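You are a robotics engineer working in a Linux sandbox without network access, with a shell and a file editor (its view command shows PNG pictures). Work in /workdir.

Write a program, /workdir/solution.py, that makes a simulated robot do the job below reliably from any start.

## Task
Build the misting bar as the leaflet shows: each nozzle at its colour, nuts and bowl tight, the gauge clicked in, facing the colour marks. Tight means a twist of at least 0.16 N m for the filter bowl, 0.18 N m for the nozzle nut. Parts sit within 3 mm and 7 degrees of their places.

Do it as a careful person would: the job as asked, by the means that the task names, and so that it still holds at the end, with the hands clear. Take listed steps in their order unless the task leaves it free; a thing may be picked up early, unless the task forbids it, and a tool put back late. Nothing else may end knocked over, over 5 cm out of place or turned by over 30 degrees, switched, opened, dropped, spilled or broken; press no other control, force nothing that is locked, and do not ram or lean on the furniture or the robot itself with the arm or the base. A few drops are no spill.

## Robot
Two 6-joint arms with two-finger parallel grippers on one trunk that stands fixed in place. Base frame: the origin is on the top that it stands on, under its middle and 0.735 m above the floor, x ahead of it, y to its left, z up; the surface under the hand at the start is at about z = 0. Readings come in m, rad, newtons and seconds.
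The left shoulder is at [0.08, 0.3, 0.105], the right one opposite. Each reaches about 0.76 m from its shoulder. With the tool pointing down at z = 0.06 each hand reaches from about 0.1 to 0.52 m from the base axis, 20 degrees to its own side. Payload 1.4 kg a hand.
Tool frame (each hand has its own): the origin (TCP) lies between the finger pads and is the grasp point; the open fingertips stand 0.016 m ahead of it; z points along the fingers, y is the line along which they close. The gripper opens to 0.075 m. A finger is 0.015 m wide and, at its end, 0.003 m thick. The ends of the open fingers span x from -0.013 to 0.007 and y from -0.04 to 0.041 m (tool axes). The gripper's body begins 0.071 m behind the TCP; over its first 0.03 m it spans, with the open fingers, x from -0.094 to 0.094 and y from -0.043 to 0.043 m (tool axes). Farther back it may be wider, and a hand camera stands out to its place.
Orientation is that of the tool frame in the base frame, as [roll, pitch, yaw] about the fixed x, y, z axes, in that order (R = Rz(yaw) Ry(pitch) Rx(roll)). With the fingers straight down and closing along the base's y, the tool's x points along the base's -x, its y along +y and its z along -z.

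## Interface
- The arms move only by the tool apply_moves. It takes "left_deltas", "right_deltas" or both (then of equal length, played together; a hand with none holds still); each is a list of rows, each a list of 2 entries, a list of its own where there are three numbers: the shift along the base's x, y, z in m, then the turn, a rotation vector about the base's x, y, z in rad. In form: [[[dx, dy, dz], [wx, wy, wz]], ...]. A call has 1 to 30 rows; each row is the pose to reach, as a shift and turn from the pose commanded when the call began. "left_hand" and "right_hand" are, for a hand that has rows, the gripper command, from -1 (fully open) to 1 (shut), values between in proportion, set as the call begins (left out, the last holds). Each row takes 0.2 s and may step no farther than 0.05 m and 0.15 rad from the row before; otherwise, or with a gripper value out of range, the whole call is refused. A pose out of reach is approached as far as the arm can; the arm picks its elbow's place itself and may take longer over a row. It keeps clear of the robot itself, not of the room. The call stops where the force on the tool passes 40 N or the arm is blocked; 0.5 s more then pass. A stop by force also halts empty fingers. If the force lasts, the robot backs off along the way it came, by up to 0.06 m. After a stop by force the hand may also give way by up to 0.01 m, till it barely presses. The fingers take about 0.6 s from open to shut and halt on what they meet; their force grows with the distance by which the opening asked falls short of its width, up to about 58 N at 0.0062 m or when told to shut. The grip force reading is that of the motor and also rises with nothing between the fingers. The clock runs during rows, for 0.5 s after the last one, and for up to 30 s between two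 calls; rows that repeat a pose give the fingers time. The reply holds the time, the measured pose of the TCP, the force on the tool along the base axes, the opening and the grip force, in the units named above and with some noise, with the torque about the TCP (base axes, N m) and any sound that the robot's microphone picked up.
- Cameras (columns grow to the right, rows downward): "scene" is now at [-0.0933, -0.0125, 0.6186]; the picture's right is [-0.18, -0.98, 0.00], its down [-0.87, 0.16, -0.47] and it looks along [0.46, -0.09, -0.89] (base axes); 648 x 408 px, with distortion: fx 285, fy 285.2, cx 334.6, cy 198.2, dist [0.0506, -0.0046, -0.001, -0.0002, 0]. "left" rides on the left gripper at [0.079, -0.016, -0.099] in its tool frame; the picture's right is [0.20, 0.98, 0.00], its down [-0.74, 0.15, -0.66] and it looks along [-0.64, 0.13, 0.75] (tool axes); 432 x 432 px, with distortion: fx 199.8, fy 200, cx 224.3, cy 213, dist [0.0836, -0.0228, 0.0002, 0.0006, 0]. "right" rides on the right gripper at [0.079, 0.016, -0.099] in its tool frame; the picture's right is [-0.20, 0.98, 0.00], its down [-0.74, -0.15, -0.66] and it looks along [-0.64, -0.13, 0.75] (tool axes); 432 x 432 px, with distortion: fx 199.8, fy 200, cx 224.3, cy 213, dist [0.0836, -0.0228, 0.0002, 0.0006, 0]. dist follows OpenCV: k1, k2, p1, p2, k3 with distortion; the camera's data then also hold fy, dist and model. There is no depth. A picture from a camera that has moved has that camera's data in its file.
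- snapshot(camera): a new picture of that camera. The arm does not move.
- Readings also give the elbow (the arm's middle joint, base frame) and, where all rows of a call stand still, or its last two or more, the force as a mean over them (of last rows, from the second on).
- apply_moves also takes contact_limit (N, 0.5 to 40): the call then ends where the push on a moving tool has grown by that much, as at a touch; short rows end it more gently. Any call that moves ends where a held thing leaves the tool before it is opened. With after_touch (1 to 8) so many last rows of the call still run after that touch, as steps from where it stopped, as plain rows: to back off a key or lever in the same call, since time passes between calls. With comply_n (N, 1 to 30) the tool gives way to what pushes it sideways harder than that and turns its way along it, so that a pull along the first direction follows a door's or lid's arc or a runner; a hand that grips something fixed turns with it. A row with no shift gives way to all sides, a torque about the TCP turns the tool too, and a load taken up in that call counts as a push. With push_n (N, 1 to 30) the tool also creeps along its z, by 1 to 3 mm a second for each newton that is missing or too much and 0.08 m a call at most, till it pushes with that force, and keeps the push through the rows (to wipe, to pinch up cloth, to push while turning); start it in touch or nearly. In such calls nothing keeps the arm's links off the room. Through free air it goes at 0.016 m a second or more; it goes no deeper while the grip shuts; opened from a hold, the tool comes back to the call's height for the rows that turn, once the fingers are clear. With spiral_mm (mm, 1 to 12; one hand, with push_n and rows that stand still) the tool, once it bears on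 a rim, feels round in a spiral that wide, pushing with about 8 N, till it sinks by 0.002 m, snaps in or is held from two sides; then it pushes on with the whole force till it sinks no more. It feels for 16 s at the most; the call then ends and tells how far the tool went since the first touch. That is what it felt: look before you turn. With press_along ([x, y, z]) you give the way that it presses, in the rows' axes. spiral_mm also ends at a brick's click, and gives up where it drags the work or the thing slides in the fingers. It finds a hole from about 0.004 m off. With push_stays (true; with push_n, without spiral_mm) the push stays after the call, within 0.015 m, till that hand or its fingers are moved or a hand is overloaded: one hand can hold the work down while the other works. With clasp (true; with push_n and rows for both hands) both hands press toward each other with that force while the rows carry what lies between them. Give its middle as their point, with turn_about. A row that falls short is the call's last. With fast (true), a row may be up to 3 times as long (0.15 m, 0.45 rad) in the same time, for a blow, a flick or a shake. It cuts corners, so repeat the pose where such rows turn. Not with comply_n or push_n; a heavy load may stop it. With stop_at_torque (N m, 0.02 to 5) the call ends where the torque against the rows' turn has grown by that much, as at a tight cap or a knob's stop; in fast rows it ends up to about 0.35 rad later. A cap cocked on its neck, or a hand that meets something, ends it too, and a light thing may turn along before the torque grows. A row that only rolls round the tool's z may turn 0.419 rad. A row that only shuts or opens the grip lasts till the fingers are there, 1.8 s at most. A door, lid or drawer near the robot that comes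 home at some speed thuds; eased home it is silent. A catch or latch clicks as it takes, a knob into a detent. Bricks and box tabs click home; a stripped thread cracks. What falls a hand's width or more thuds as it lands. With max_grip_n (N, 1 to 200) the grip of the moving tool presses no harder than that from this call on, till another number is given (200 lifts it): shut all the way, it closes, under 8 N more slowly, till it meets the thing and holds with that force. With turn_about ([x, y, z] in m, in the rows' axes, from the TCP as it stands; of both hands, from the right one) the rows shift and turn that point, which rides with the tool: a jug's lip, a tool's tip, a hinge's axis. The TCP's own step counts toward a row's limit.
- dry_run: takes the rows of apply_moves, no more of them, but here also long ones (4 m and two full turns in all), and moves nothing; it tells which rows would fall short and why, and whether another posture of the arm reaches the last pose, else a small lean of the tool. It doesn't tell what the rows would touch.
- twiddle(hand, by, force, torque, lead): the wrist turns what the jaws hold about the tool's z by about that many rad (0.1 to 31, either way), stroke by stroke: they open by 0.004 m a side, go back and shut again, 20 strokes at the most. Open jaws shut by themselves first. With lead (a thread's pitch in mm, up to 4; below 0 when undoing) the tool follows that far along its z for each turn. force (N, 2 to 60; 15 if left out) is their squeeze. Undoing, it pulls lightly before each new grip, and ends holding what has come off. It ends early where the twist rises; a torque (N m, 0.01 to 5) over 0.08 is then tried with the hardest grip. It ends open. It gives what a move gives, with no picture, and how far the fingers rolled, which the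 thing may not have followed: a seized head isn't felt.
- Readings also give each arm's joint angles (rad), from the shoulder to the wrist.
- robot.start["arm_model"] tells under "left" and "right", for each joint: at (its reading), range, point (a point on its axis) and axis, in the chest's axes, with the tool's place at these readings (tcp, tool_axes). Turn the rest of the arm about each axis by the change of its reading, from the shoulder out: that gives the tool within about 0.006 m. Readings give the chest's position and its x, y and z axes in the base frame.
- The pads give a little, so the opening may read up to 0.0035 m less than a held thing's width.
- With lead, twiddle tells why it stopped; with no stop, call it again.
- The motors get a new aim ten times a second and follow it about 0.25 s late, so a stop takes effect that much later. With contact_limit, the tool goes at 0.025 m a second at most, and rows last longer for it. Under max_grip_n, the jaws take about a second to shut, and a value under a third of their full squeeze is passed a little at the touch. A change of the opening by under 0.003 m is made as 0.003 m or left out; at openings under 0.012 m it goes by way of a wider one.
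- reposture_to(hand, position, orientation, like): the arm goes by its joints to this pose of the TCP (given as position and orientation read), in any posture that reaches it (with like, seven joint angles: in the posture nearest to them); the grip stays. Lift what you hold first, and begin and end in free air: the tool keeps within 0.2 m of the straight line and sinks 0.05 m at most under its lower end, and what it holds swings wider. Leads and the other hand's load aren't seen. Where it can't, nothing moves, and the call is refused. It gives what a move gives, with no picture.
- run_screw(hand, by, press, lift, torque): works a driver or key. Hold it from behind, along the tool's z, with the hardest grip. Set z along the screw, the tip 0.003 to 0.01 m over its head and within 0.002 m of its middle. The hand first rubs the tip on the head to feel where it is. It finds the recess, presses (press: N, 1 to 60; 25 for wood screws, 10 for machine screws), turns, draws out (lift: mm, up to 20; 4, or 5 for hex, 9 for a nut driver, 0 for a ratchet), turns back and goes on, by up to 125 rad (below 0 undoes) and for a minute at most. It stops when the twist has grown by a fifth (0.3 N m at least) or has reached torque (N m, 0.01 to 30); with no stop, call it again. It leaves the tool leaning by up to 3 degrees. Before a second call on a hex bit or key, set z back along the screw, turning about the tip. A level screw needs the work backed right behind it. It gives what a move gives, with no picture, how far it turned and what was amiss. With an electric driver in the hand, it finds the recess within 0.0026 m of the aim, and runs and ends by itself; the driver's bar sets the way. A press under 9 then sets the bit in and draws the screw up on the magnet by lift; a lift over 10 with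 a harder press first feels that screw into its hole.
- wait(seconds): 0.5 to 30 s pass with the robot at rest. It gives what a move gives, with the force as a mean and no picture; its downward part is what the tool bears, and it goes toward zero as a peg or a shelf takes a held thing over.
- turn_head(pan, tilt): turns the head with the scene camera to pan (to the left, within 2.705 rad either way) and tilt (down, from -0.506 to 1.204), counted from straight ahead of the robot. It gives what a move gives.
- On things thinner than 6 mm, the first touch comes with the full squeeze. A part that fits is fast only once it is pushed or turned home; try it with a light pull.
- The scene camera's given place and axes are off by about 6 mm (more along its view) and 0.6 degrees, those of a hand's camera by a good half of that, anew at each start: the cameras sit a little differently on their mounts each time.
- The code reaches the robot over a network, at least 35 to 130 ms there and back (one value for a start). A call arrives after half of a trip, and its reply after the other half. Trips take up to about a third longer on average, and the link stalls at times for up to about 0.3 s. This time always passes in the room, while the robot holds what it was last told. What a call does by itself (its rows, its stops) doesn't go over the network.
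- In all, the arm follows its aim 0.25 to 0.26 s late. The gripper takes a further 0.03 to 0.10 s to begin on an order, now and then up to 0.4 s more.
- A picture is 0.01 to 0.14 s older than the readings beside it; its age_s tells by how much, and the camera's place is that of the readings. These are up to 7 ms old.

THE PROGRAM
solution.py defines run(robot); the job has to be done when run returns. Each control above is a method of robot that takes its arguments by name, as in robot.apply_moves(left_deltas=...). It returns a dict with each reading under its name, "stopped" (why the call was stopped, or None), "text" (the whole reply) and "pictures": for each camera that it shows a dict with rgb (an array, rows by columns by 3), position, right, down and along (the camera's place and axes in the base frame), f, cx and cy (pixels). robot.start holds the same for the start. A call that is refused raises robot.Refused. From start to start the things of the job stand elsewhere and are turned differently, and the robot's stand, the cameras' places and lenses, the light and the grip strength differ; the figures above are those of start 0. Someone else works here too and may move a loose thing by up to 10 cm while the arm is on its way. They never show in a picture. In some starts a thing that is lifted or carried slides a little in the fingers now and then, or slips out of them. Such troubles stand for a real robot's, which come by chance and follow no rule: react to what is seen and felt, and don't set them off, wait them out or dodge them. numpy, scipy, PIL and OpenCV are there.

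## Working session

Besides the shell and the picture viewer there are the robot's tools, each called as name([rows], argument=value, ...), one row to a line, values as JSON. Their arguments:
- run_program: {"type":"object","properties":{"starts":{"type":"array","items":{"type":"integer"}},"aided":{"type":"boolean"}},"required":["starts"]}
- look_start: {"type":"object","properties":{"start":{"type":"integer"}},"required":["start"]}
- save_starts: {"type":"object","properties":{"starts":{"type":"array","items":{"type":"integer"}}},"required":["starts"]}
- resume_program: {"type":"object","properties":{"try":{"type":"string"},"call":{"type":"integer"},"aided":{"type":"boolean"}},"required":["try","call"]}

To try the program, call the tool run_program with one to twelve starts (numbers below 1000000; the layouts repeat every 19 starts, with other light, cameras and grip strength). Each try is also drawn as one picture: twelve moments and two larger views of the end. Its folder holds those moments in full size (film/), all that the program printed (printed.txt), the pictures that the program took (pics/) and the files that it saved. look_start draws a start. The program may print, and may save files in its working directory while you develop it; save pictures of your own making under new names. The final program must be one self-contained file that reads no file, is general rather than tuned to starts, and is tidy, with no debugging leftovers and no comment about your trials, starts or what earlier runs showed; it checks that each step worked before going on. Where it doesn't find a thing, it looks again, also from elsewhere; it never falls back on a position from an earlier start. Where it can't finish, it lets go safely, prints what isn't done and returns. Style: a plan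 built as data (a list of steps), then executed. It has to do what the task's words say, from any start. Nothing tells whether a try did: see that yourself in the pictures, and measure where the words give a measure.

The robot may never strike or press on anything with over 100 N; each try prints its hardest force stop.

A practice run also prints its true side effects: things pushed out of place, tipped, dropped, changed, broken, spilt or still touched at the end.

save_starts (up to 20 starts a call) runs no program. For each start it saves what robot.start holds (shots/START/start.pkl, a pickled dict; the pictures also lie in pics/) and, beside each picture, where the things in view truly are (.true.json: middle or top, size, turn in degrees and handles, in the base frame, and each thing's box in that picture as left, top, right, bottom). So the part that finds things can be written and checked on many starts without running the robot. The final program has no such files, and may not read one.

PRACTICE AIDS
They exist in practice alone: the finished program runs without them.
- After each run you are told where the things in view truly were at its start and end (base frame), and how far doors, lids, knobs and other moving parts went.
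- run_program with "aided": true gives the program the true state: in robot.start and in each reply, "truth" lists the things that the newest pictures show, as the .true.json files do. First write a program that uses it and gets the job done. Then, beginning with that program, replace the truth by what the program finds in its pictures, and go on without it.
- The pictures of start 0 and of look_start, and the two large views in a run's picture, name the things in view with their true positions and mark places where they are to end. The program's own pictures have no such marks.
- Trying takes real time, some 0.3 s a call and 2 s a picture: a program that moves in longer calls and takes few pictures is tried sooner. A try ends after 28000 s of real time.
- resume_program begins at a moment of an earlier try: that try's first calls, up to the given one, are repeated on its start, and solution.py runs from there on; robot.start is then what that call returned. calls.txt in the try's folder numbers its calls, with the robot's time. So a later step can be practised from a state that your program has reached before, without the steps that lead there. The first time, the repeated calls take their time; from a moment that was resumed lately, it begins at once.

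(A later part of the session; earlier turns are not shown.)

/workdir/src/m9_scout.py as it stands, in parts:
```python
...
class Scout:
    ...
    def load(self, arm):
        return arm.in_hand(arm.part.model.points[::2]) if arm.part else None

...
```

```bash
cd /workdir && python3 - <<'E'
import pickle,numpy as np,glob
np.set_printoptions(precision=1,suppress=True,linewidth=200)
DD=[]
for f in sorted(glob.glob('runs/010_*/dither.pkl')):
    O,D=pickle.load(open(f,'rb')); DD+=D; print(f)
    for half in (O[:len(O)//2],O[len(O)//2:]):
        for t in ('p1','p2','p3','p4','p5','f'):
            L=np.array([o[2]-(o[3] if t=='f' else o[1]) for o in half if o[0]==t])*1e3; print(t,L.mean(0),L.std(0))
        for t in ('s','s2'):
            L=np.array([o[2]-o[3] for o in half if o[0]==t])*1e3; print(t,L.mean(0),L.std(0))
DD.sort(key=lambda d:d[1])
for q,own,t in DD[::4]: print(round(own*1e3),np.round(q*57.3),t[:230].replace('\n',' / '))
E
```

```text
runs/010_start15/dither.pkl
p1 [ 0.6  0.7 -0.7  0.9  0.6  0.8] [1.3 1.1 1.1 1.4 3.  1.9]
p2 [ 0.8 -0.1 -0.3  1.9  0.4 -1.1] [1.  0.9 1.3 1.6 1.6 1.4]
p3 [-0.1 -0.2 -0.1 -0.2  1.7 -0.4] [0.8 0.5 0.8 2.  1.4 1.1]
p4 [-0.8  0.2 -0.  -1.   1.5 -1.3] [1.2 0.6 1.1 1.5 3.1 1.7]
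p5 [-1.7 -0.1 -0.3  0.7  1.4  1.5] [1.3 1.1 0.9 2.2 3.3 2.3]
f [-1.7  3.   1.3 -1.6  0.3 -1.7] [3.5 1.7 2.5 2.2 3.3 2. ]
s [-0.1 11.2  0.2  0.1  0.4  0.4] [1.4 2.5 1.5 1.3 0.9 1.1]
s2 [ 0.6 12.9  0.3 -0.2  0.1 -0. ] [1.6 2.8 1.1 1.1 1.1 0.9]
p1 [-0.8  0.3 -0.8  1.9  0.6 -1.7] [1.  0.7 1.5 3.3 2.8 2.5]
p2 [-0.9  0.4 -0.2  0.1 -0.8 -2.6] [0.8 1.  1.7 2.8 0.6 0.7]
p3 [-0.8 -0.2 -0.2  1.3  1.3  0.9] [1.4 1.  1.6 2.  2.1 1. ]
p4 [ 0.3 -0.6  0.4  3.4  1.6  0.2] [0.8 0.9 1.6 2.8 2.6 3. ]
p5 [-0.  -0.4  0.  -1.9 -1.8  1. ] [0.3 1.3 2.  2.7 2.1 3.2]
f [-3.   0.8  1.4 -0.6 -0.1 -2.3] [4.2 3.3 6.1 3.8 5.4 3.1]
s [-0.4  9.4  0.7 -0.4 -0.3 -0.2] [0.8 4.6 1.4 1.3 0.9 0.7]
s2 [-0.2 10.6  0.8 -0.2 -0.3  0.4] [1.  4.7 2.3 1.8 1.3 1. ]
runs/010_start4/dither.pkl
p1 [ 0.6 -0.3 -0.1  1.1  0.9  0.4] [0.7 0.7 0.6 2.8 2.3 2.4]
p2 [-0.2 -0.4  0.4 -1.9 -0.  -0.7] [0.7 1.1 1.  0.9 1.1 2.6]
p3 [-0.3  0.  -0.2  2.2  1.9  1.7] [1.1 0.7 1.  1.  2.2 1.8]
p4 [-0.1 -0.3 -0.   3.8  0.4 -0.6] [0.9 0.6 0.9 3.2 1.7 1.6]
p5 [-0.4  0.5  0.  -0.2 -0.2  1.4] [1.4 1.7 0.8 2.8 3.1 1.7]
f [-0.6  2.5  0.3 -1.1  0.9  0. ] [2.5 2.3 2.3 2.6 3.5 2.3]
s [ 0.3 12.4 -0.6  0.2  0.  -0.4] [1.  2.4 1.1 1.  0.9 0.9]
s2 [-0.4 10.1  0.6 -0.2 -0.1  0.1] [1.3 4.4 1.6 1.3 1.1 1.1]
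p1 [-0.6  0.2 -0.8  2.7  4.4  0.3] [1.3 1.4 2.3 3.5 1.1 3.1]
p2 [ 0.4 -0.8  0.7  0.8  0.4 -1.4] [0.6 0.9 1.4 2.1 1.9 1.1]
p3 [-1.4  0.3 -1.   3.3  0.9 -0.2] [0.8 1.1 1.4 1.4 2.3 3.1]
p4 [-0.6  0.2  0.1  0.6  2.5  0.5] [0.7 1.8 2.2 2.4 3.7 4.5]
p5 [ 0.2  0.2 -0.5  2.2  0.5 -2.1] [0.6 0.9 1.4 2.5 1.6 3.2]
f [-1.8 -0.2  2.6  0.4  0.5 -1. ] [2.9 2.1 4.2 3.2 4.2 2.7]
s [ 0.2  9.3 -0.5  0.4  0.4  0.3] [0.7 2.2 2.3 1.7 1.  0.9]
s2 [-0.1 12.  -0.1 -0.1 -0.  -0. ] [1.  3.7 2.7 2.1 0.8 0.7]
-33 [ -3. -45. 134.  85.  88.  21.] right hand would fall short: row 1 (row 1: the arm would meet the robot's body; short by 0.027 m and 0.07 rad; no clear posture reaches the last pose from here)
-23 [ 19. -46. 135.  79.  93. -15.] right hand would fall short: row 1 (row 1: the arm would meet the robot's body; short by 0.026 m and 0.052 rad; no clear posture reaches the last pose from here; it does with the tool turned by [0.052, 0.262, 0.017] rad about the 
-18 [-24. -51. 137.  83.  81.  42.] right hand would fall short: row 1 (row 1: the arm would meet the robot's body; short by 0.027 m and 0.175 rad; no clear posture reaches the last pose from here)
-13 [ 18. -30. 130.  73.  90.  -4.] every row is in reach
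-8 [-18. -44. 136.  82.  87.  74.] right hand would fall short: row 1 (row 1: the arm would meet the robot's body; short by 0.009 m and 0.087 rad; no clear posture reaches the last pose from here)
-5 [  0. -45. 123.  86.  88.   5.] every row is in reach
-1 [  5. -21. 121.  82.  90.   1.] every row is in reach
4 [ 58. -51. 131.  85. 102. -34.] right hand would fall short: row 1 (row 1: the arm would meet the robot's body; short by 0.004 m and 0.017 rad; no clear posture reaches the last pose from here)
8 [ 16. -30. 130.  64.  91.  -9.] every row is in reach
10 [ 14. -41. 122.  78.  93. -12.] every row is in reach
12 [ 41. -41. 132.  80.  94. -55.] every row is in reach
15 [ 24. -37. 134.  69.  93. -25.] every row is in reach
17 [ 17. -35. 124.  85.  92. -36.] every row is in reach
18 [-14. -44. 132.  81.  85.  81.] every row is in reach
21 [ 15. -34. 126.  68.  92. -16.] every row is in reach
24 [-11. -49. 138.  70.  79.  59.] every row is in reach
30 [ 18. -22. 110.  85.  90.   7.] every row is in reach
32 [  2. -41. 116.  86.  85.  19.] every row is in reach
33 [  9. -28. 126.  74.  89.  31.] every row is in reach
35 [ 43. -48. 127.  81. 103. -47.] every row is in reach
37 [ 23. -37. 128.  80.  93. -80.] every row is in reach
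38 [ -8. -35. 135.  68.  86.  58.] every row is in reach
40 [ 15. -39. 118.  77.  95. -25.] every row is in reach
```

```bash
cd /workdir && ls -la . src dev && wc -l src/*.py
```

```text
.:
total 52
drwxr-xr-x  8 agent agent 4096 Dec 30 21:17 .
drwxr-xr-x 22 root  root  4096 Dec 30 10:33 ..
-rw-r--r--  1 agent agent   41 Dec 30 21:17 .gitignore
drwxr-xr-x  3 agent agent 4096 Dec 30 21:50 dev
-rw-r--r--  1 agent agent  970 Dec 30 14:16 mont.py
drwxr-xr-x  2 agent agent 4096 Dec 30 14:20 pics
drwxr-xr-x 23 agent agent 4096 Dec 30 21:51 runs
drwxr-xr-x 21 agent agent 4096 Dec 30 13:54 shots
-rw-r--r--  1 agent agent 2022 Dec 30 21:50 solution.py
drwxr-xr-x  3 agent agent 4096 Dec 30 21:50 src
drwxr-xr-x  3 agent agent 4096 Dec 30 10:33 start0

dev:
total 158092
drwxr-xr-x 3 agent agent      4096 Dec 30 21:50 .
drwxr-xr-x 8 agent agent      4096 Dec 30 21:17 ..
drwxr-xr-x 2 agent agent      4096 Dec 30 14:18 __pycache__
-rw-r--r-- 1 agent agent       750 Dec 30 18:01 bg.json
-rw-r--r-- 1 agent agent    245879 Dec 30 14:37 cal.pkl
-rw-r--r-- 1 agent agent      1048 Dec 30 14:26 cam.py
-rw-r--r-- 1 agent agent       872 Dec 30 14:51 crops.py
-rw-r--r-- 1 agent agent      3887 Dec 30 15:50 dv.py
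-rw-r--r-- 1 agent agent      3032 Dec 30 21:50 exp_handle.py
-rw-r--r-- 1 agent agent      1983 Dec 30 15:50 f1.py
-rw-r--r-- 1 agent agent      2234 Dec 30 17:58 f2.py
-rw-r--r-- 1 agent agent      1663 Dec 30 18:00 f3.py
-rw-r--r-- 1 agent agent      4227 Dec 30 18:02 f4.py
-rw-r--r-- 1 agent agent       442 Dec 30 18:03 f5.py
-rw-r--r-- 1 agent agent      3156 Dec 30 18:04 f6.py
-rw-r--r-- 1 agent agent      4919 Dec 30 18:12 f7.py
-rw-r--r-- 1 agent agent       678 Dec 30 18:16 f8.py
-rw-r--r-- 1 agent agent      2100 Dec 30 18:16 f9.py
-rw-r--r-- 1 agent agent       382 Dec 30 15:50 fg.json
-rw-r--r-- 1 agent agent      1431 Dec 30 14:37 g.json
-rw-r--r-- 1 agent agent      1706 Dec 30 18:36 g1.py
-rw-r--r-- 1 agent agent       802 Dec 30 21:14 g2.py
-rw-r--r-- 1 agent agent       672 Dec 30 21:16 g3.py
-rw-r--r-- 1 agent agent       994 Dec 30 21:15 g4.py
-rw-r--r-- 1 agent agent       544 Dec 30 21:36 g5.py
-rw-r--r-- 1 agent agent      2043 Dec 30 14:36 geo.py
-rw-r--r-- 1 agent agent      2199 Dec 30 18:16 jg.json
-rw-r--r-- 1 agent agent      1218 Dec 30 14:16 k0.py
-rw-r--r-- 1 agent agent      2681 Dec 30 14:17 kin.py
-rw-r--r-- 1 agent agent      1487 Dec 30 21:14 ld.py
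-rw-r--r-- 1 agent agent      2487 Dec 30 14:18 lib.py
-rw-r--r-- 1 agent agent      1507 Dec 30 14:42 mock.py
-rw-r--r-- 1 agent agent      1201 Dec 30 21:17 mock2.py
-rw-r--r-- 1 agent agent    104819 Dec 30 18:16 obs.pkl
-rw-r--r-- 1 agent agent      1123 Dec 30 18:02 pg.json
-rw-r--r-- 1 agent agent     33918 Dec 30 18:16 poses.pkl
-rw-r--r-- 1 agent agent       589 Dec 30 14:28 t1.py
-rw-r--r-- 1 agent agent      2652 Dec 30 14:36 t2.py
-rw-r--r-- 1 agent agent      1363 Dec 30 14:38 t3.py
-rw-r--r-- 1 agent agent       619 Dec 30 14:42 t4.py
-rw-r--r-- 1 agent agent       574 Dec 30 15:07 t5.py
-rw-r--r-- 1 agent agent       491 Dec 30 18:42 tl.py
-rw-r--r-- 1 agent agent 161305990 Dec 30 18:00 views.pkl
-rw-r--r-- 1 agent agent     11163 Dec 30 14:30 vis.py

src:
total 124
drwxr-xr-x 3 agent agent  4096 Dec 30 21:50 .
drwxr-xr-x 8 agent agent  4096 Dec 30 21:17 ..
drwxr-xr-x 2 agent agent  4096 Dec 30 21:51 __pycache__
-rw-r--r-- 1 agent agent  4092 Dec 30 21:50 devtrace.py
-rw-r--r-- 1 agent agent  4550 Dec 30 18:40 m1_geometry.py
-rw-r--r-- 1 agent agent 18278 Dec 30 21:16 m2_vision.py
-rw-r--r-- 1 agent agent  7236 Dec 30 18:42 m3_models.py
-rw-r--r-- 1 agent agent  3350 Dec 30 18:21 m4_rig.py
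-rw-r--r-- 1 agent agent 14974 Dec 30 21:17 m5_find.py
-rw-r--r-- 1 agent agent  8923 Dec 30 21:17 m6_arm.py
-rw-r--r-- 1 agent agent 10966 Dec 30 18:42 m7_plan.py
-rw-r--r-- 1 agent agent  9527 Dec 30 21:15 m8_bench.py
-rw-r--r-- 1 agent agent  5851 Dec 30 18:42 m9_scout.py
-rw-r--r-- 1 agent agent  6920 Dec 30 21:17 ma_hands.py
   51 src/devtrace.py
  143 src/m1_geometry.py
  354 src/m2_vision.py
  135 src/m3_models.py
   67 src/m4_rig.py
  278 src/m5_find.py
  175 src/m6_arm.py
  200 src/m7_plan.py
  173 src/m8_bench.py
  114 src/m9_scout.py
  124 src/ma_hands.py
 1814 total
```

```bash
cd /workdir && cat src/m1_geometry.py src/m2_vision.py
```

```text
import functools
import itertools
from dataclasses import dataclass

import cv2
import numpy as np
from scipy.spatial import ConvexHull
from scipy.spatial.transform import Rotation

# ---------------------------------------------------------------- geometry

X, Y, Z = np.eye(3)
MM = 1e-3
DEG = np.pi / 180
norm = np.linalg.norm


def unit(v):
    return v / np.maximum(norm(v, axis=-1, keepdims=True), 1e-12)


def rot(w):
    """Rotation matrix of a rotation vector (or of each in a stack)."""
    return Rotation.from_rotvec(w).as_matrix()


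def rotvec(R):
    return Rotation.from_matrix(R).as_rotvec()


def about(axis, angle):
    return rot(np.multiply.outer(angle, axis))


def angle_between(a, b):
    return np.arctan2(norm(np.cross(a, b), axis=-1), (a * b).sum(-1))


def turn_onto(a, b):
    """The least rotation that takes direction a to direction b."""
    axis = np.cross(a, b)
    return about(unit(axis) if norm(axis) > 1e-9 else frame_on(a)[:, 0], angle_between(a, b))


def frame_on(axis):
    u = unit(np.cross(axis, X if abs(axis[0]) < 0.9 else Y))
    return np.array([u, np.cross(axis, u), axis]).T


class Pose:
    """A rigid placement, or a stack of them."""

    def __init__(self, p=(0, 0, 0), R=None):
        self.p = np.array(p, float)
        self.R = np.eye(3) if R is None else R

    def __matmul__(self, other):
        return Pose(self.p + (self.R @ other.p[..., None])[..., 0], self.R @ other.R)

    def __call__(self, points):
        points = np.asarray(points)
        origin = self.p if points.ndim == 1 else self.p[..., None, :]
        return origin + points @ np.swapaxes(self.R, -1, -2)

    def __getitem__(self, i):
        return Pose(self.p[i], self.R[i])

    @property
    def inv(self):
        Rt = np.swapaxes(self.R, -1, -2)
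        return Pose(-(Rt @ self.p[..., None])[..., 0], Rt)

    @property
    def axis(self):
        return self.R[..., 2]

    def shifted(self, d):
        p = self.p + d
        return Pose(p, np.broadcast_to(self.R, p.shape + (3,)).copy())

    def nudged(self, x):
        return Pose(self.p + x[:3], rot(x[3:]) @ self.R)

    def turned(self, R, centre):
        return Pose(centre + R @ (self.p - centre), R @ self.R)

    def minus(self, other):
        return np.r_[self.p - other.p, rotvec(self.R @ other.R.T)]


# ---------------------------------------------------------------- arm kinematics

SIDE = {"left": 1, "right": -1}
LIMITS = np.array([[-2.5, 2.5], [-1.536, 2.059], [0.45, 3.054], [-1.536, 1.536], [0.3, 2.84], [-2.059, 2.059]])
UPPER_ARM, FOREARM, WRIST = 0.264, np.array([0.245, 0, 0.06]), 0.074
FLANGE = np.array([[0, 0, 1.0], [0, 1, 0], [-1, 0, 0]])
TCP = np.array([0.044, 0, 0.1663])
DOWN = np.diag([-1.0, 1, -1])


def shoulder(hand):
    return np.array([0.06, 0.3 * SIDE[hand], 0.105])


def chain(hand, q):
    """Tool pose at joint angles q, with the places of shoulder, elbow, forearm end and wrist."""
    s, q = SIDE[hand], np.moveaxis(q, -1, 0)
    R = about(Z, -s * q[0])
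    links = [shoulder(hand) + R @ (0.02 * X)]
    for angle, link in ((q[1], UPPER_ARM * Z), (q[2] - np.pi / 2, FOREARM), (q[3], WRIST * X)):
        R = R @ about(Y, angle)
        links.append(links[-1] + R @ link)
    R = R @ about(Z, s * (q[4] - np.pi / 2)) @ about(X, -s * q[5]) @ FLANGE
    return Pose(links[-1] + R @ TCP, R), links


def forward(hand, q):
    return chain(hand, q)[0]


def inverse(hand, pose):
    """Joint angles of a tool pose; NaN where the arm is too short."""
    s = SIDE[hand]
    w = pose.p - pose.R @ TCP - shoulder(hand)
    swing = np.arctan2(w[..., 1], w[..., 0])
    M = about(Z, -swing) @ pose.R @ FLANGE.T
    pitch = np.arctan2(-M[..., 2, 0], M[..., 0, 0])
    yaw = np.arcsin(np.clip(M[..., 1, 0], -1, 1))
    roll = np.arctan2(-M[..., 1, 2], M[..., 1, 1])
    u = np.hypot(w[..., 0], w[..., 1]) - 0.02 - WRIST * np.cos(pitch)
    v = w[..., 2] + WRIST * np.sin(pitch)
    fore = norm(FOREARM)
    with np.errstate(invalid="ignore"):
        bend = np.arccos((u * u + v * v - UPPER_ARM**2 - fore**2) / (2 * UPPER_ARM * fore))
    q2 = np.arctan2(u, v) - np.arctan2(fore * np.sin(bend), UPPER_ARM + fore * np.cos(bend))
    q3 = bend + np.arctan2(FOREARM[2], FOREARM[0])
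    q4 = (pitch - q2 - q3 + 1.5 * np.pi) % (2 * np.pi) - np.pi
    return np.stack([-s * swing, q2, q3, q4, np.pi / 2 + s * yaw, -s * roll], -1)


def joint_room(q):
    """How far the joints stay from their nearest limit; negative when out of reach."""
    return np.nan_to_num(np.minimum(q - LIMITS[:, 0], LIMITS[:, 1] - q).min(-1), nan=-1.0)
from m1_geometry import *  # dev

# ---------------------------------------------------------------- solid models

PALETTE = {
    "wood": (170, 141, 104), "table": (125, 146, 135), "rack": (140, 110, 80), "hole": (42, 31, 21),
    "plate": (112, 112, 112), "pipe": (175, 175, 177), "bore": (63, 63, 63), "black": (48, 48, 49),
    "pit": (16, 16, 16), "red": (175, 62, 58), "yellow": (195, 162, 44), "green": (62, 135, 76),
    "blue": (60, 102, 178), "orange": (210, 118, 58), "seal": (135, 60, 48), "white": (222, 222, 215),
    "gauze": (92, 88, 82), "mesh": (175, 175, 178), "band": (195, 190, 180), "glass": (142, 152, 156),
    "brass": (125, 85, 20), "finger": (62, 62, 60), "unknown": (128, 128, 128),
}
MATERIAL = {name: i for i, name in enumerate(PALETTE)}
COLOURS = np.array(list(PALETTE.values()), float)


def lathe(profile, at=(0, 0, 0), axis=Z):
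    """Round pieces along an axis from rows (start, end, first diameter, last diameter, material), in mm."""
    return [("round", (np.array(at) + axis * a) * MM, axis, (b - a) * MM, d0 * MM / 2, d1 * MM / 2, material)
            for a, b, d0, d1, material in profile]


def hull(points, material):
    return [("hull", np.array(points) * MM, material)]


def box(x, y, z, material):
    return hull(list(itertools.product(x, y, z)), material)


class Model:
    """A union of convex pieces that can be ray cast, outlined and measured against."""

    def __init__(self, pieces):
        self.pieces = pieces
        self.rounds = [p[1:6] for p in pieces if p[0] == "round"]
        hulls = [p for p in pieces if p[0] == "hull"]
        self.material = np.array([MATERIAL[p[-1]] for p in pieces if p[0] == "round"]
                                 + [MATERIAL[p[-1]] for p in hulls])
        self.frames = [frame_on(r[1]) for r in self.rounds]
        ring = about(Z, np.arange(16) * np.pi / 8)[:, :, 0]
        self.corners = [np.r_[c + r0 * ring @ F.T, c + a * h + r1 * ring @ F.T]
                        for (c, a, h, r0, r1), F in zip(self.rounds, self.frames)]
        self.planes, self.lines = [], []
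        for _, points, _ in hulls:
            shape = ConvexHull(points)
            for i, neighbours in enumerate(shape.neighbors):
                for j in neighbours[neighbours > i]:
                    if shape.equations[i, :3] @ shape.equations[j, :3] < 0.999:
                        a, b = np.intersect1d(shape.simplices[i], shape.simplices[j])
                        self.lines.append((len(self.corners), points[a], points[b]))
            self.planes.append(np.unique(shape.equations.round(9), axis=0))
            self.corners.append(points)
        self.mid = np.array([(P.min(0) + P.max(0)) / 2 for P in self.corners])
        self.span = 1.03 * np.array([norm(P - m, axis=1).max() for P, m in zip(self.corners, self.mid)])
        self.points = np.concatenate(self.corners)
        self.radius = norm(self.points, axis=1).max()
        self.centre = (self.points.min(0) + self.points.max(0)) / 2
        self.girth = norm(self.points - self.centre, axis=1).max()

    def _hit_round(self, k, origin, rays):
        c, a, h, r0, r1 = self.rounds[k]
        w, slope = origin - c, (r1 - r0) / h
        wz, dz = w @ a, rays @ a
        r = r0 + slope * wz
        A, B = 1 - dz * dz * (1 + slope * slope), rays @ w - wz * dz - r * slope * dz
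        t = (-B - np.sqrt(B * B - A * (w @ w - wz * wz - r * r))) / A
        z = wz + t * dz
        t[~((z >= 0) & (z <= h))] = np.inf
        normal = unit(w + t[:, None] * rays - z[:, None] * a) - slope * a
        if not 0 <= wz <= h:
            z_cap, r_cap, sign = (0, r0, -1) if wz < 0 else (h, r1, 1)
            t_cap = (z_cap - wz) / dz
            on_cap = ((w + t_cap[:, None] * rays - z_cap * a) ** 2).sum(1) < r_cap**2
            t[on_cap], normal[on_cap] = t_cap[on_cap], sign * a
        return t, normal

    def _hit_hull(self, k, origin, rays):
        planes = self.planes[k - len(self.rounds)]
        facing = rays @ planes[:, :3].T
        T = -(planes[:, :3] @ origin + planes[:, 3]) / facing
        entry = np.where(facing < 0, T, -np.inf)
        t = entry.max(1)
        t[t > np.where(facing > 0, T, np.inf).min(1)] = np.inf
        return t, planes[entry.argmax(1), :3]

    def cast(self, origin, rays):
        """Distance, piece and normal of what each ray meets first."""
        depth, piece, normal = np.full(len(rays), np.inf), np.full(len(rays), -1), np.zeros((len(rays), 3))
        for k, (v, span) in enumerate(zip(self.mid - origin, self.span)):
            i = np.flatnonzero(rays @ v > np.sqrt(v @ v - span**2)) if v @ v > span**2 else np.arange(len(rays))
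            if len(i):
                with np.errstate(all="ignore"):
                    t, n = (self._hit_round if k < len(self.rounds) else self._hit_hull)(k, origin, rays[i])
                hit = (t > 0) & (t < depth[i])
                depth[i[hit]], piece[i[hit]], normal[i[hit]] = t[hit], k, n[hit]
        return depth, piece, unit(normal)

    def edges(self, origin, gap):
        """Piece, place and tangent of samples on the creases and silhouettes seen from origin."""
        out, lines = [], list(self.lines)
        for k, ((c, a, h, r0, r1), F) in enumerate(zip(self.rounds, self.frames)):
            for z, r in ((0, r0), (h, r1))[int(h < 2e-4):]:
                count = int(2 * np.pi * r / (gap * norm(c - origin))) + 8
                t = np.linspace(0, 2 * np.pi, count, endpoint=False)[:, None]
                out.append((k, c + z * a + r * (np.cos(t) * F[:, 0] + np.sin(t) * F[:, 1]),
                            np.cos(t) * F[:, 1] - np.sin(t) * F[:, 0]))
            w = (origin - c) @ F
            cosine = (r0 + (r1 - r0) / h * w[2]) / max(np.hypot(w[0], w[1]), 1e-9)
            if abs(cosine) < 1 and h > MM:
                for t in np.arctan2(w[1], w[0]) + np.array([-1, 1]) * np.arccos(cosine):
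                    u = np.cos(t) * F[:, 0] + np.sin(t) * F[:, 1]
                    lines.append((k, c + r0 * u, c + h * a + r1 * u))
        for k, a, b in lines:
            length = norm(b - a)
            if length > MM:
                count = min(int(length / (gap * norm((a + b) / 2 - origin)) / (1 + length / 0.15)) + 1, 60)
                t = (np.arange(count)[:, None] + 0.5) / count
                out.append((k, a + t * (b - a), np.tile((b - a) / length, (count, 1))))
        return (np.concatenate([np.full(len(P), k) for k, P, _ in out]),
                np.concatenate([P for _, P, _ in out]), np.concatenate([T for _, _, T in out]))

    def distance(self, points):
        """Signed distance of points from the solid."""
        best = np.full(len(points), 1.0)
        for k, (mid, span) in enumerate(zip(self.mid, self.span)):
            i = np.flatnonzero(((points - mid) ** 2).sum(1) < (span + 0.07) ** 2)
            if k < len(self.rounds):
                c, a, h, r0, r1 = self.rounds[k]
                w = points[i] - c
                z = w @ a
                out = norm(w - z[:, None] * a, axis=1) - (r0 + (r1 - r0) * np.clip(z / h, 0, 1))
                over = abs(z - h / 2) - h / 2
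                d = np.hypot(np.maximum(out, 0), np.maximum(over, 0)) + np.minimum(np.maximum(out, over), 0)
            else:
                planes = self.planes[k - len(self.rounds)]
                d = (points[i] @ planes[:, :3].T + planes[:, 3]).max(1)
            best[i] = np.minimum(best[i], d)
        return best


@dataclass(eq=False)
class Body:
    model: Model
    pose: Pose
    footprint: tuple = None


# ---------------------------------------------------------------- pictures

def shaded(material, normal):
    return COLOURS[material] * (0.72 + 0.28 * normal[..., 2:])


def muted(colour):
    """Colour with its brightness played down, since shade changes that most."""
    return colour - 0.55 * colour.mean(-1, keepdims=True)


def edge_match(low, high, want_low, want_high):
    """Step from low to high along the expected step, and how much it resembles that step (0 to 0.8)."""
    light = np.clip((low + high).sum(-1, keepdims=True) / (want_low + want_high).sum(-1, keepdims=True), 0.55, 1.15)
    step, want = muted(high - low), light * muted(want_high - want_low)
    grey = want.mean(-1, keepdims=True)
    leeway = 0.6 * norm(want - grey, axis=-1, keepdims=True)
    want = want + np.clip(step.mean(-1, keepdims=True) - grey, -leeway, leeway)
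    size = norm(want, axis=-1)
    rise = (step * want).sum(-1) / size
    off = muted(high + low - light * (want_low + want_high)) / 2
    alike = np.exp(-(off**2).sum(-1) / (2 * (18 + 0.3 * size) ** 2))
    return rise, np.clip(rise / size, 0, 0.8) * np.clip(rise / (norm(step, axis=-1) + 3), 0, 1) ** 2 * alike


@dataclass
class Outline:
    """Visible edge samples of a body: its own coordinates, picture normals and the colours on both sides."""
    points: np.ndarray
    normals: np.ndarray
    low: np.ndarray
    high: np.ndarray
    piece: np.ndarray


class View:
    """One picture, white balanced, with its camera's pose and the robot's parts that show in it."""

    def __init__(self, picture, gains=1.0):
        self.image = picture["rgb"].astype(np.float32) * np.float32(gains)
        self.focal = np.array([picture["f"], picture.get("fy", picture["f"])])
        self.centre = np.array([picture["cx"], picture["cy"]])
        self.distortion = np.array(picture.get("dist", np.zeros(5)), float)
        axes = np.array([picture["right"], picture["down"], picture["along"]]).T
        self.pose = Pose(picture["position"], Rotation.from_matrix(axes).as_matrix())
        self.robot = []
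        self.arm = self.links = None

    def _bend(self, n):
        k1, k2, p1, p2 = self.distortion[:4]
        x, y = n[..., 0], n[..., 1]
        r = np.minimum(x * x + y * y, 3.0)
        g = 1 + k1 * r + k2 * r * r
        return np.stack([x * g + 2 * p1 * x * y + p2 * (r + 2 * x * x),
                         y * g + p1 * (r + 2 * y * y) + 2 * p2 * x * y], -1)

    def pixel(self, points):
        local = (points - self.pose.p) @ self.pose.R
        return self._bend(local[..., :2] / np.maximum(local[..., 2:], 1e-4)) * self.focal + self.centre

    def ray(self, uv):
        seen = (np.asarray(uv, float) - self.centre) / self.focal
        n = seen.copy()
        for _ in range(4):
            n += seen - self._bend(n)
        return unit(np.concatenate([n, np.ones_like(n[..., :1])], -1) @ self.pose.R.T)

    def at_height(self, uv, z):
        ray = self.ray(uv)
        return self.pose.p + ray * ((z - self.pose.p[2]) / np.minimum(ray[..., 2:], -1e-3))

    def inside(self, uv, margin):
        return (uv > margin).all(-1) & (uv < np.array(self.image.shape[1::-1]) - 1 - margin).all(-1)

    def sample(self, uv):
        uv = uv.astype(np.float32)
        return cv2.remap(self.image, uv[..., 0], uv[..., 1], cv2.INTER_LINEAR, borderMode=cv2.BORDER_REPLICATE)

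    def cast(self, bodies, rays):
        """Distance, body, piece, material and normal of what each ray meets; the table lies under all."""
        depth = np.where(rays[:, 2] < -0.05, self.pose.p[2] / np.maximum(-rays[:, 2], 0.05), 9.0)
        material = np.where(depth < 1.2, MATERIAL["table"], MATERIAL["unknown"])
        who, piece, normal = np.full(len(rays), -1), np.full(len(rays), -1), np.tile(Z, (len(rays), 1))
        for j, body in enumerate(bodies):
            v, R = body.pose.p - self.pose.p, body.pose.R
            if v @ v > body.model.radius**2 and not (rays @ v > np.sqrt(v @ v - body.model.radius**2)).any():
                continue
            t, k, n = body.model.cast(-v @ R, rays @ R)
            hit = t < depth
            depth[hit], who[hit], piece[hit], normal[hit] = t[hit], j, k[hit], n[hit] @ R.T
            material[hit] = body.model.material[k[hit]]
        return depth, who, piece, material, normal

    def outline(self, body, world, gap=3.0):
        piece, points, tangents = body.model.edges(body.pose.inv(self.pose.p), gap / self.focal[0])
        keep = self.inside(self.pixel(body.pose(points)), 5)
        piece, points, tangents = piece[keep], points[keep], tangents[keep]
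        place = body.pose(points)
        uv = self.pixel(place)
        normals = unit(self.pixel(place + 1e-4 * tangents @ body.pose.R.T) - uv) @ [[0, 1], [-1, 0]]
        bodies = [body] + [b for b in world + self.robot if b is not body]
        rays = self.ray(np.concatenate([uv + e * normals for e in (-0.15, 0.15, -1.2, 1.2)]))
        depth, who, hit, material, N = (x.reshape(4, len(uv), *x.shape[1:]) for x in self.cast(bodies, rays))
        far = norm(place - self.pose.p, axis=1)
        slack = 0.004 + 0.01 * far
        own = ((who[:2] == 0) & (hit[:2] == piece) & (abs(depth[:2] - far) < slack)).any(0)
        sharp = (material[0] != material[1]) | ((N[0] * N[1]).sum(1) < 0.5)
        low, high = shaded(material[2], N[2]), shaded(material[3], N[3])
        foreign = (material == MATERIAL["unknown"]) | (material == MATERIAL["finger"]) & (who != 0)
        keep = (own & sharp & (depth[:2].min(0) > far - slack) & (material[:2] == material[2:]).all(0)
                & (norm(low - high, axis=1) > 22) & ~foreign.any(0))
        return Outline(points[keep], normals[keep], low[keep], high[keep], piece[keep])

    def seek(self, body, outline, reach):
        """Where the picture shows each edge sample within reach pixels, and how surely."""
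        if not len(outline.points):
            return np.zeros((0, 2)), np.zeros(0)
        uv, n = self.pixel(body.pose(outline.points)), outline.normals
        steps = np.arange(-reach - 2, reach + 2.01, 0.5)
        line, across = uv[:, None] + steps[:, None] * n[:, None], n[:, None] @ [[0, 1], [-1, 0]]
        profile = (self.sample(line) + self.sample(line + across) + self.sample(line - across)) / 3
        rise, score = edge_match(profile[:, :-4], profile[:, 4:], outline.low[:, None], outline.high[:, None])
        steps = steps[2:-2]
        peak = np.zeros(rise.shape, bool)
        peak[:, 2:-2] = (rise[:, 2:-2] >= rise[:, 1:-3]) & (rise[:, 2:-2] >= rise[:, 3:-1])
        score = score * peak * np.exp(-0.7 * (steps / reach) ** 2)
        row, i = np.arange(len(uv)), np.clip(score.argmax(1), 2, len(steps) - 3)
        before, top, after = rise[row, i - 2], rise[row, i], rise[row, i + 2]
        at = steps[i] + np.clip(0.5 * (after - before) / np.maximum(2 * top - before - after, 1e-3), -0.5, 0.5)
        return uv + at[:, None] * n, np.clip(score[row, i] / 0.3, 0, 1) * np.clip(top / 15, 0, 1)

    def best_shift(self, body, world, reach):
        """The shift in pixels that lays the body's outline best on the picture, and the outline's middle."""
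        o = self.outline(body, world)
        if len(o.points) < 10:
            return np.zeros(2), self.centre
        contrast = norm(muted(o.high - o.low), axis=1) * (0.3 + 0.7 * (np.arange(len(o.points)) * 0.618 % 1))
        i = np.argsort(-contrast)[:300]
        uv, n = self.pixel(body.pose(o.points[i])), o.normals[i]
        steps = np.arange(-reach, reach + 1, 2)
        shifts = np.stack(np.meshgrid(steps, steps), -1).reshape(-1, 1, 2)
        score = edge_match(self.sample(shifts + uv - 2 * n), self.sample(shifts + uv + 2 * n), o.low[i], o.high[i])[1]
        score = score.mean(1) * np.exp(-0.1 * (shifts[:, 0] ** 2).sum(1) / reach**2)
        return shifts[score.argmax(), 0], uv.mean(0)


# ---------------------------------------------------------------- fitting models to pictures

@dataclass
class Fit:
    """Share of the outline that the pictures bear out, its sample count and the pose's information matrix."""
    quality: float
    count: int
    information: np.ndarray


def stiffness(sigmas, R=np.eye(3)):
    """Information matrix of a pose with these standard deviations of shift and turn along the axes R."""
    T = np.kron(np.eye(2), R)
    return T @ np.diag(np.array(sigmas, float) ** -2) @ T.T


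def fit_body(body, views, world, prior, reaches=(4, 3, 2, 2), anchor=None, gap=2.0):
    """Moves the body until its outline lies on the edges in the views; prior ties it to the anchor pose."""
    anchor = anchor or body.pose
    for reach in reaches:
        outlines = [view.outline(body, world, gap) for view in views]
        found = [view.seek(body, o, reach) for view, o in zip(views, outlines)]
        sure = np.concatenate([w for _, w in found])
        for step in range(4):
            miss, J = [], []
            for view, o, (seen, _) in zip(views, outlines, found):
                place = body.pose(o.points)
                uv = view.pixel(place)
                slope = np.stack([((view.pixel(place + 1e-5 * e) - uv) * o.normals).sum(1) for e in (X, Y, Z)], 1)
                miss.append(((seen - uv) * o.normals).sum(1))
                J.append(np.c_[slope, np.cross(place - body.pose.p, slope)] / 1e-5)
            miss, J = np.concatenate(miss), np.concatenate(J)
            scale = max(reach / (3 + step), 0.5)
            weight = sure / (1 + (miss / scale) ** 2) ** 2 / (2 * scale) ** 2
            information = J.T @ (J * weight[:, None])
            pull = J.T @ (weight * miss) + prior @ anchor.minus(body.pose)
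            body.pose = body.pose.nudged(np.linalg.solve(information + prior, pull))
    return Fit((sure * (abs(miss) < 1)).sum() / max(len(miss), 1), len(miss), information)


def fit_camera(view, body, world, search=0, sigmas=(0.008,) * 3 + (0.05,) * 3):
    """Moves the view's camera until the body's outline lies on the picture."""
    rig = [view.pose.inv @ part.pose for part in view.robot]

    def carry(pose):
        view.pose = pose
        for part, relative in zip(view.robot, rig):
            part.pose = pose @ relative

    if search:
        shift, middle = view.best_shift(body, world, search)
        carry(view.pose.turned(turn_onto(view.ray(middle + shift), view.ray(middle)), view.pose.p))
    lever = np.eye(6)
    lever[:3, 3:] = np.cross(np.eye(3), view.pose.p - body.pose.p).T
    copy = Body(body.model, body.pose)
    fit = fit_body(copy, [view], [b for b in world if b is not body], lever.T @ stiffness(sigmas) @ lever,
                   (12, 8, 6, 4, 3, 2) if search else (4, 3, 2), gap=3.0)
    carry(body.pose @ copy.pose.inv @ view.pose)
    back = np.linalg.inv(lever)
    return Fit(fit.quality, fit.count, back.T @ fit.information @ back)
```

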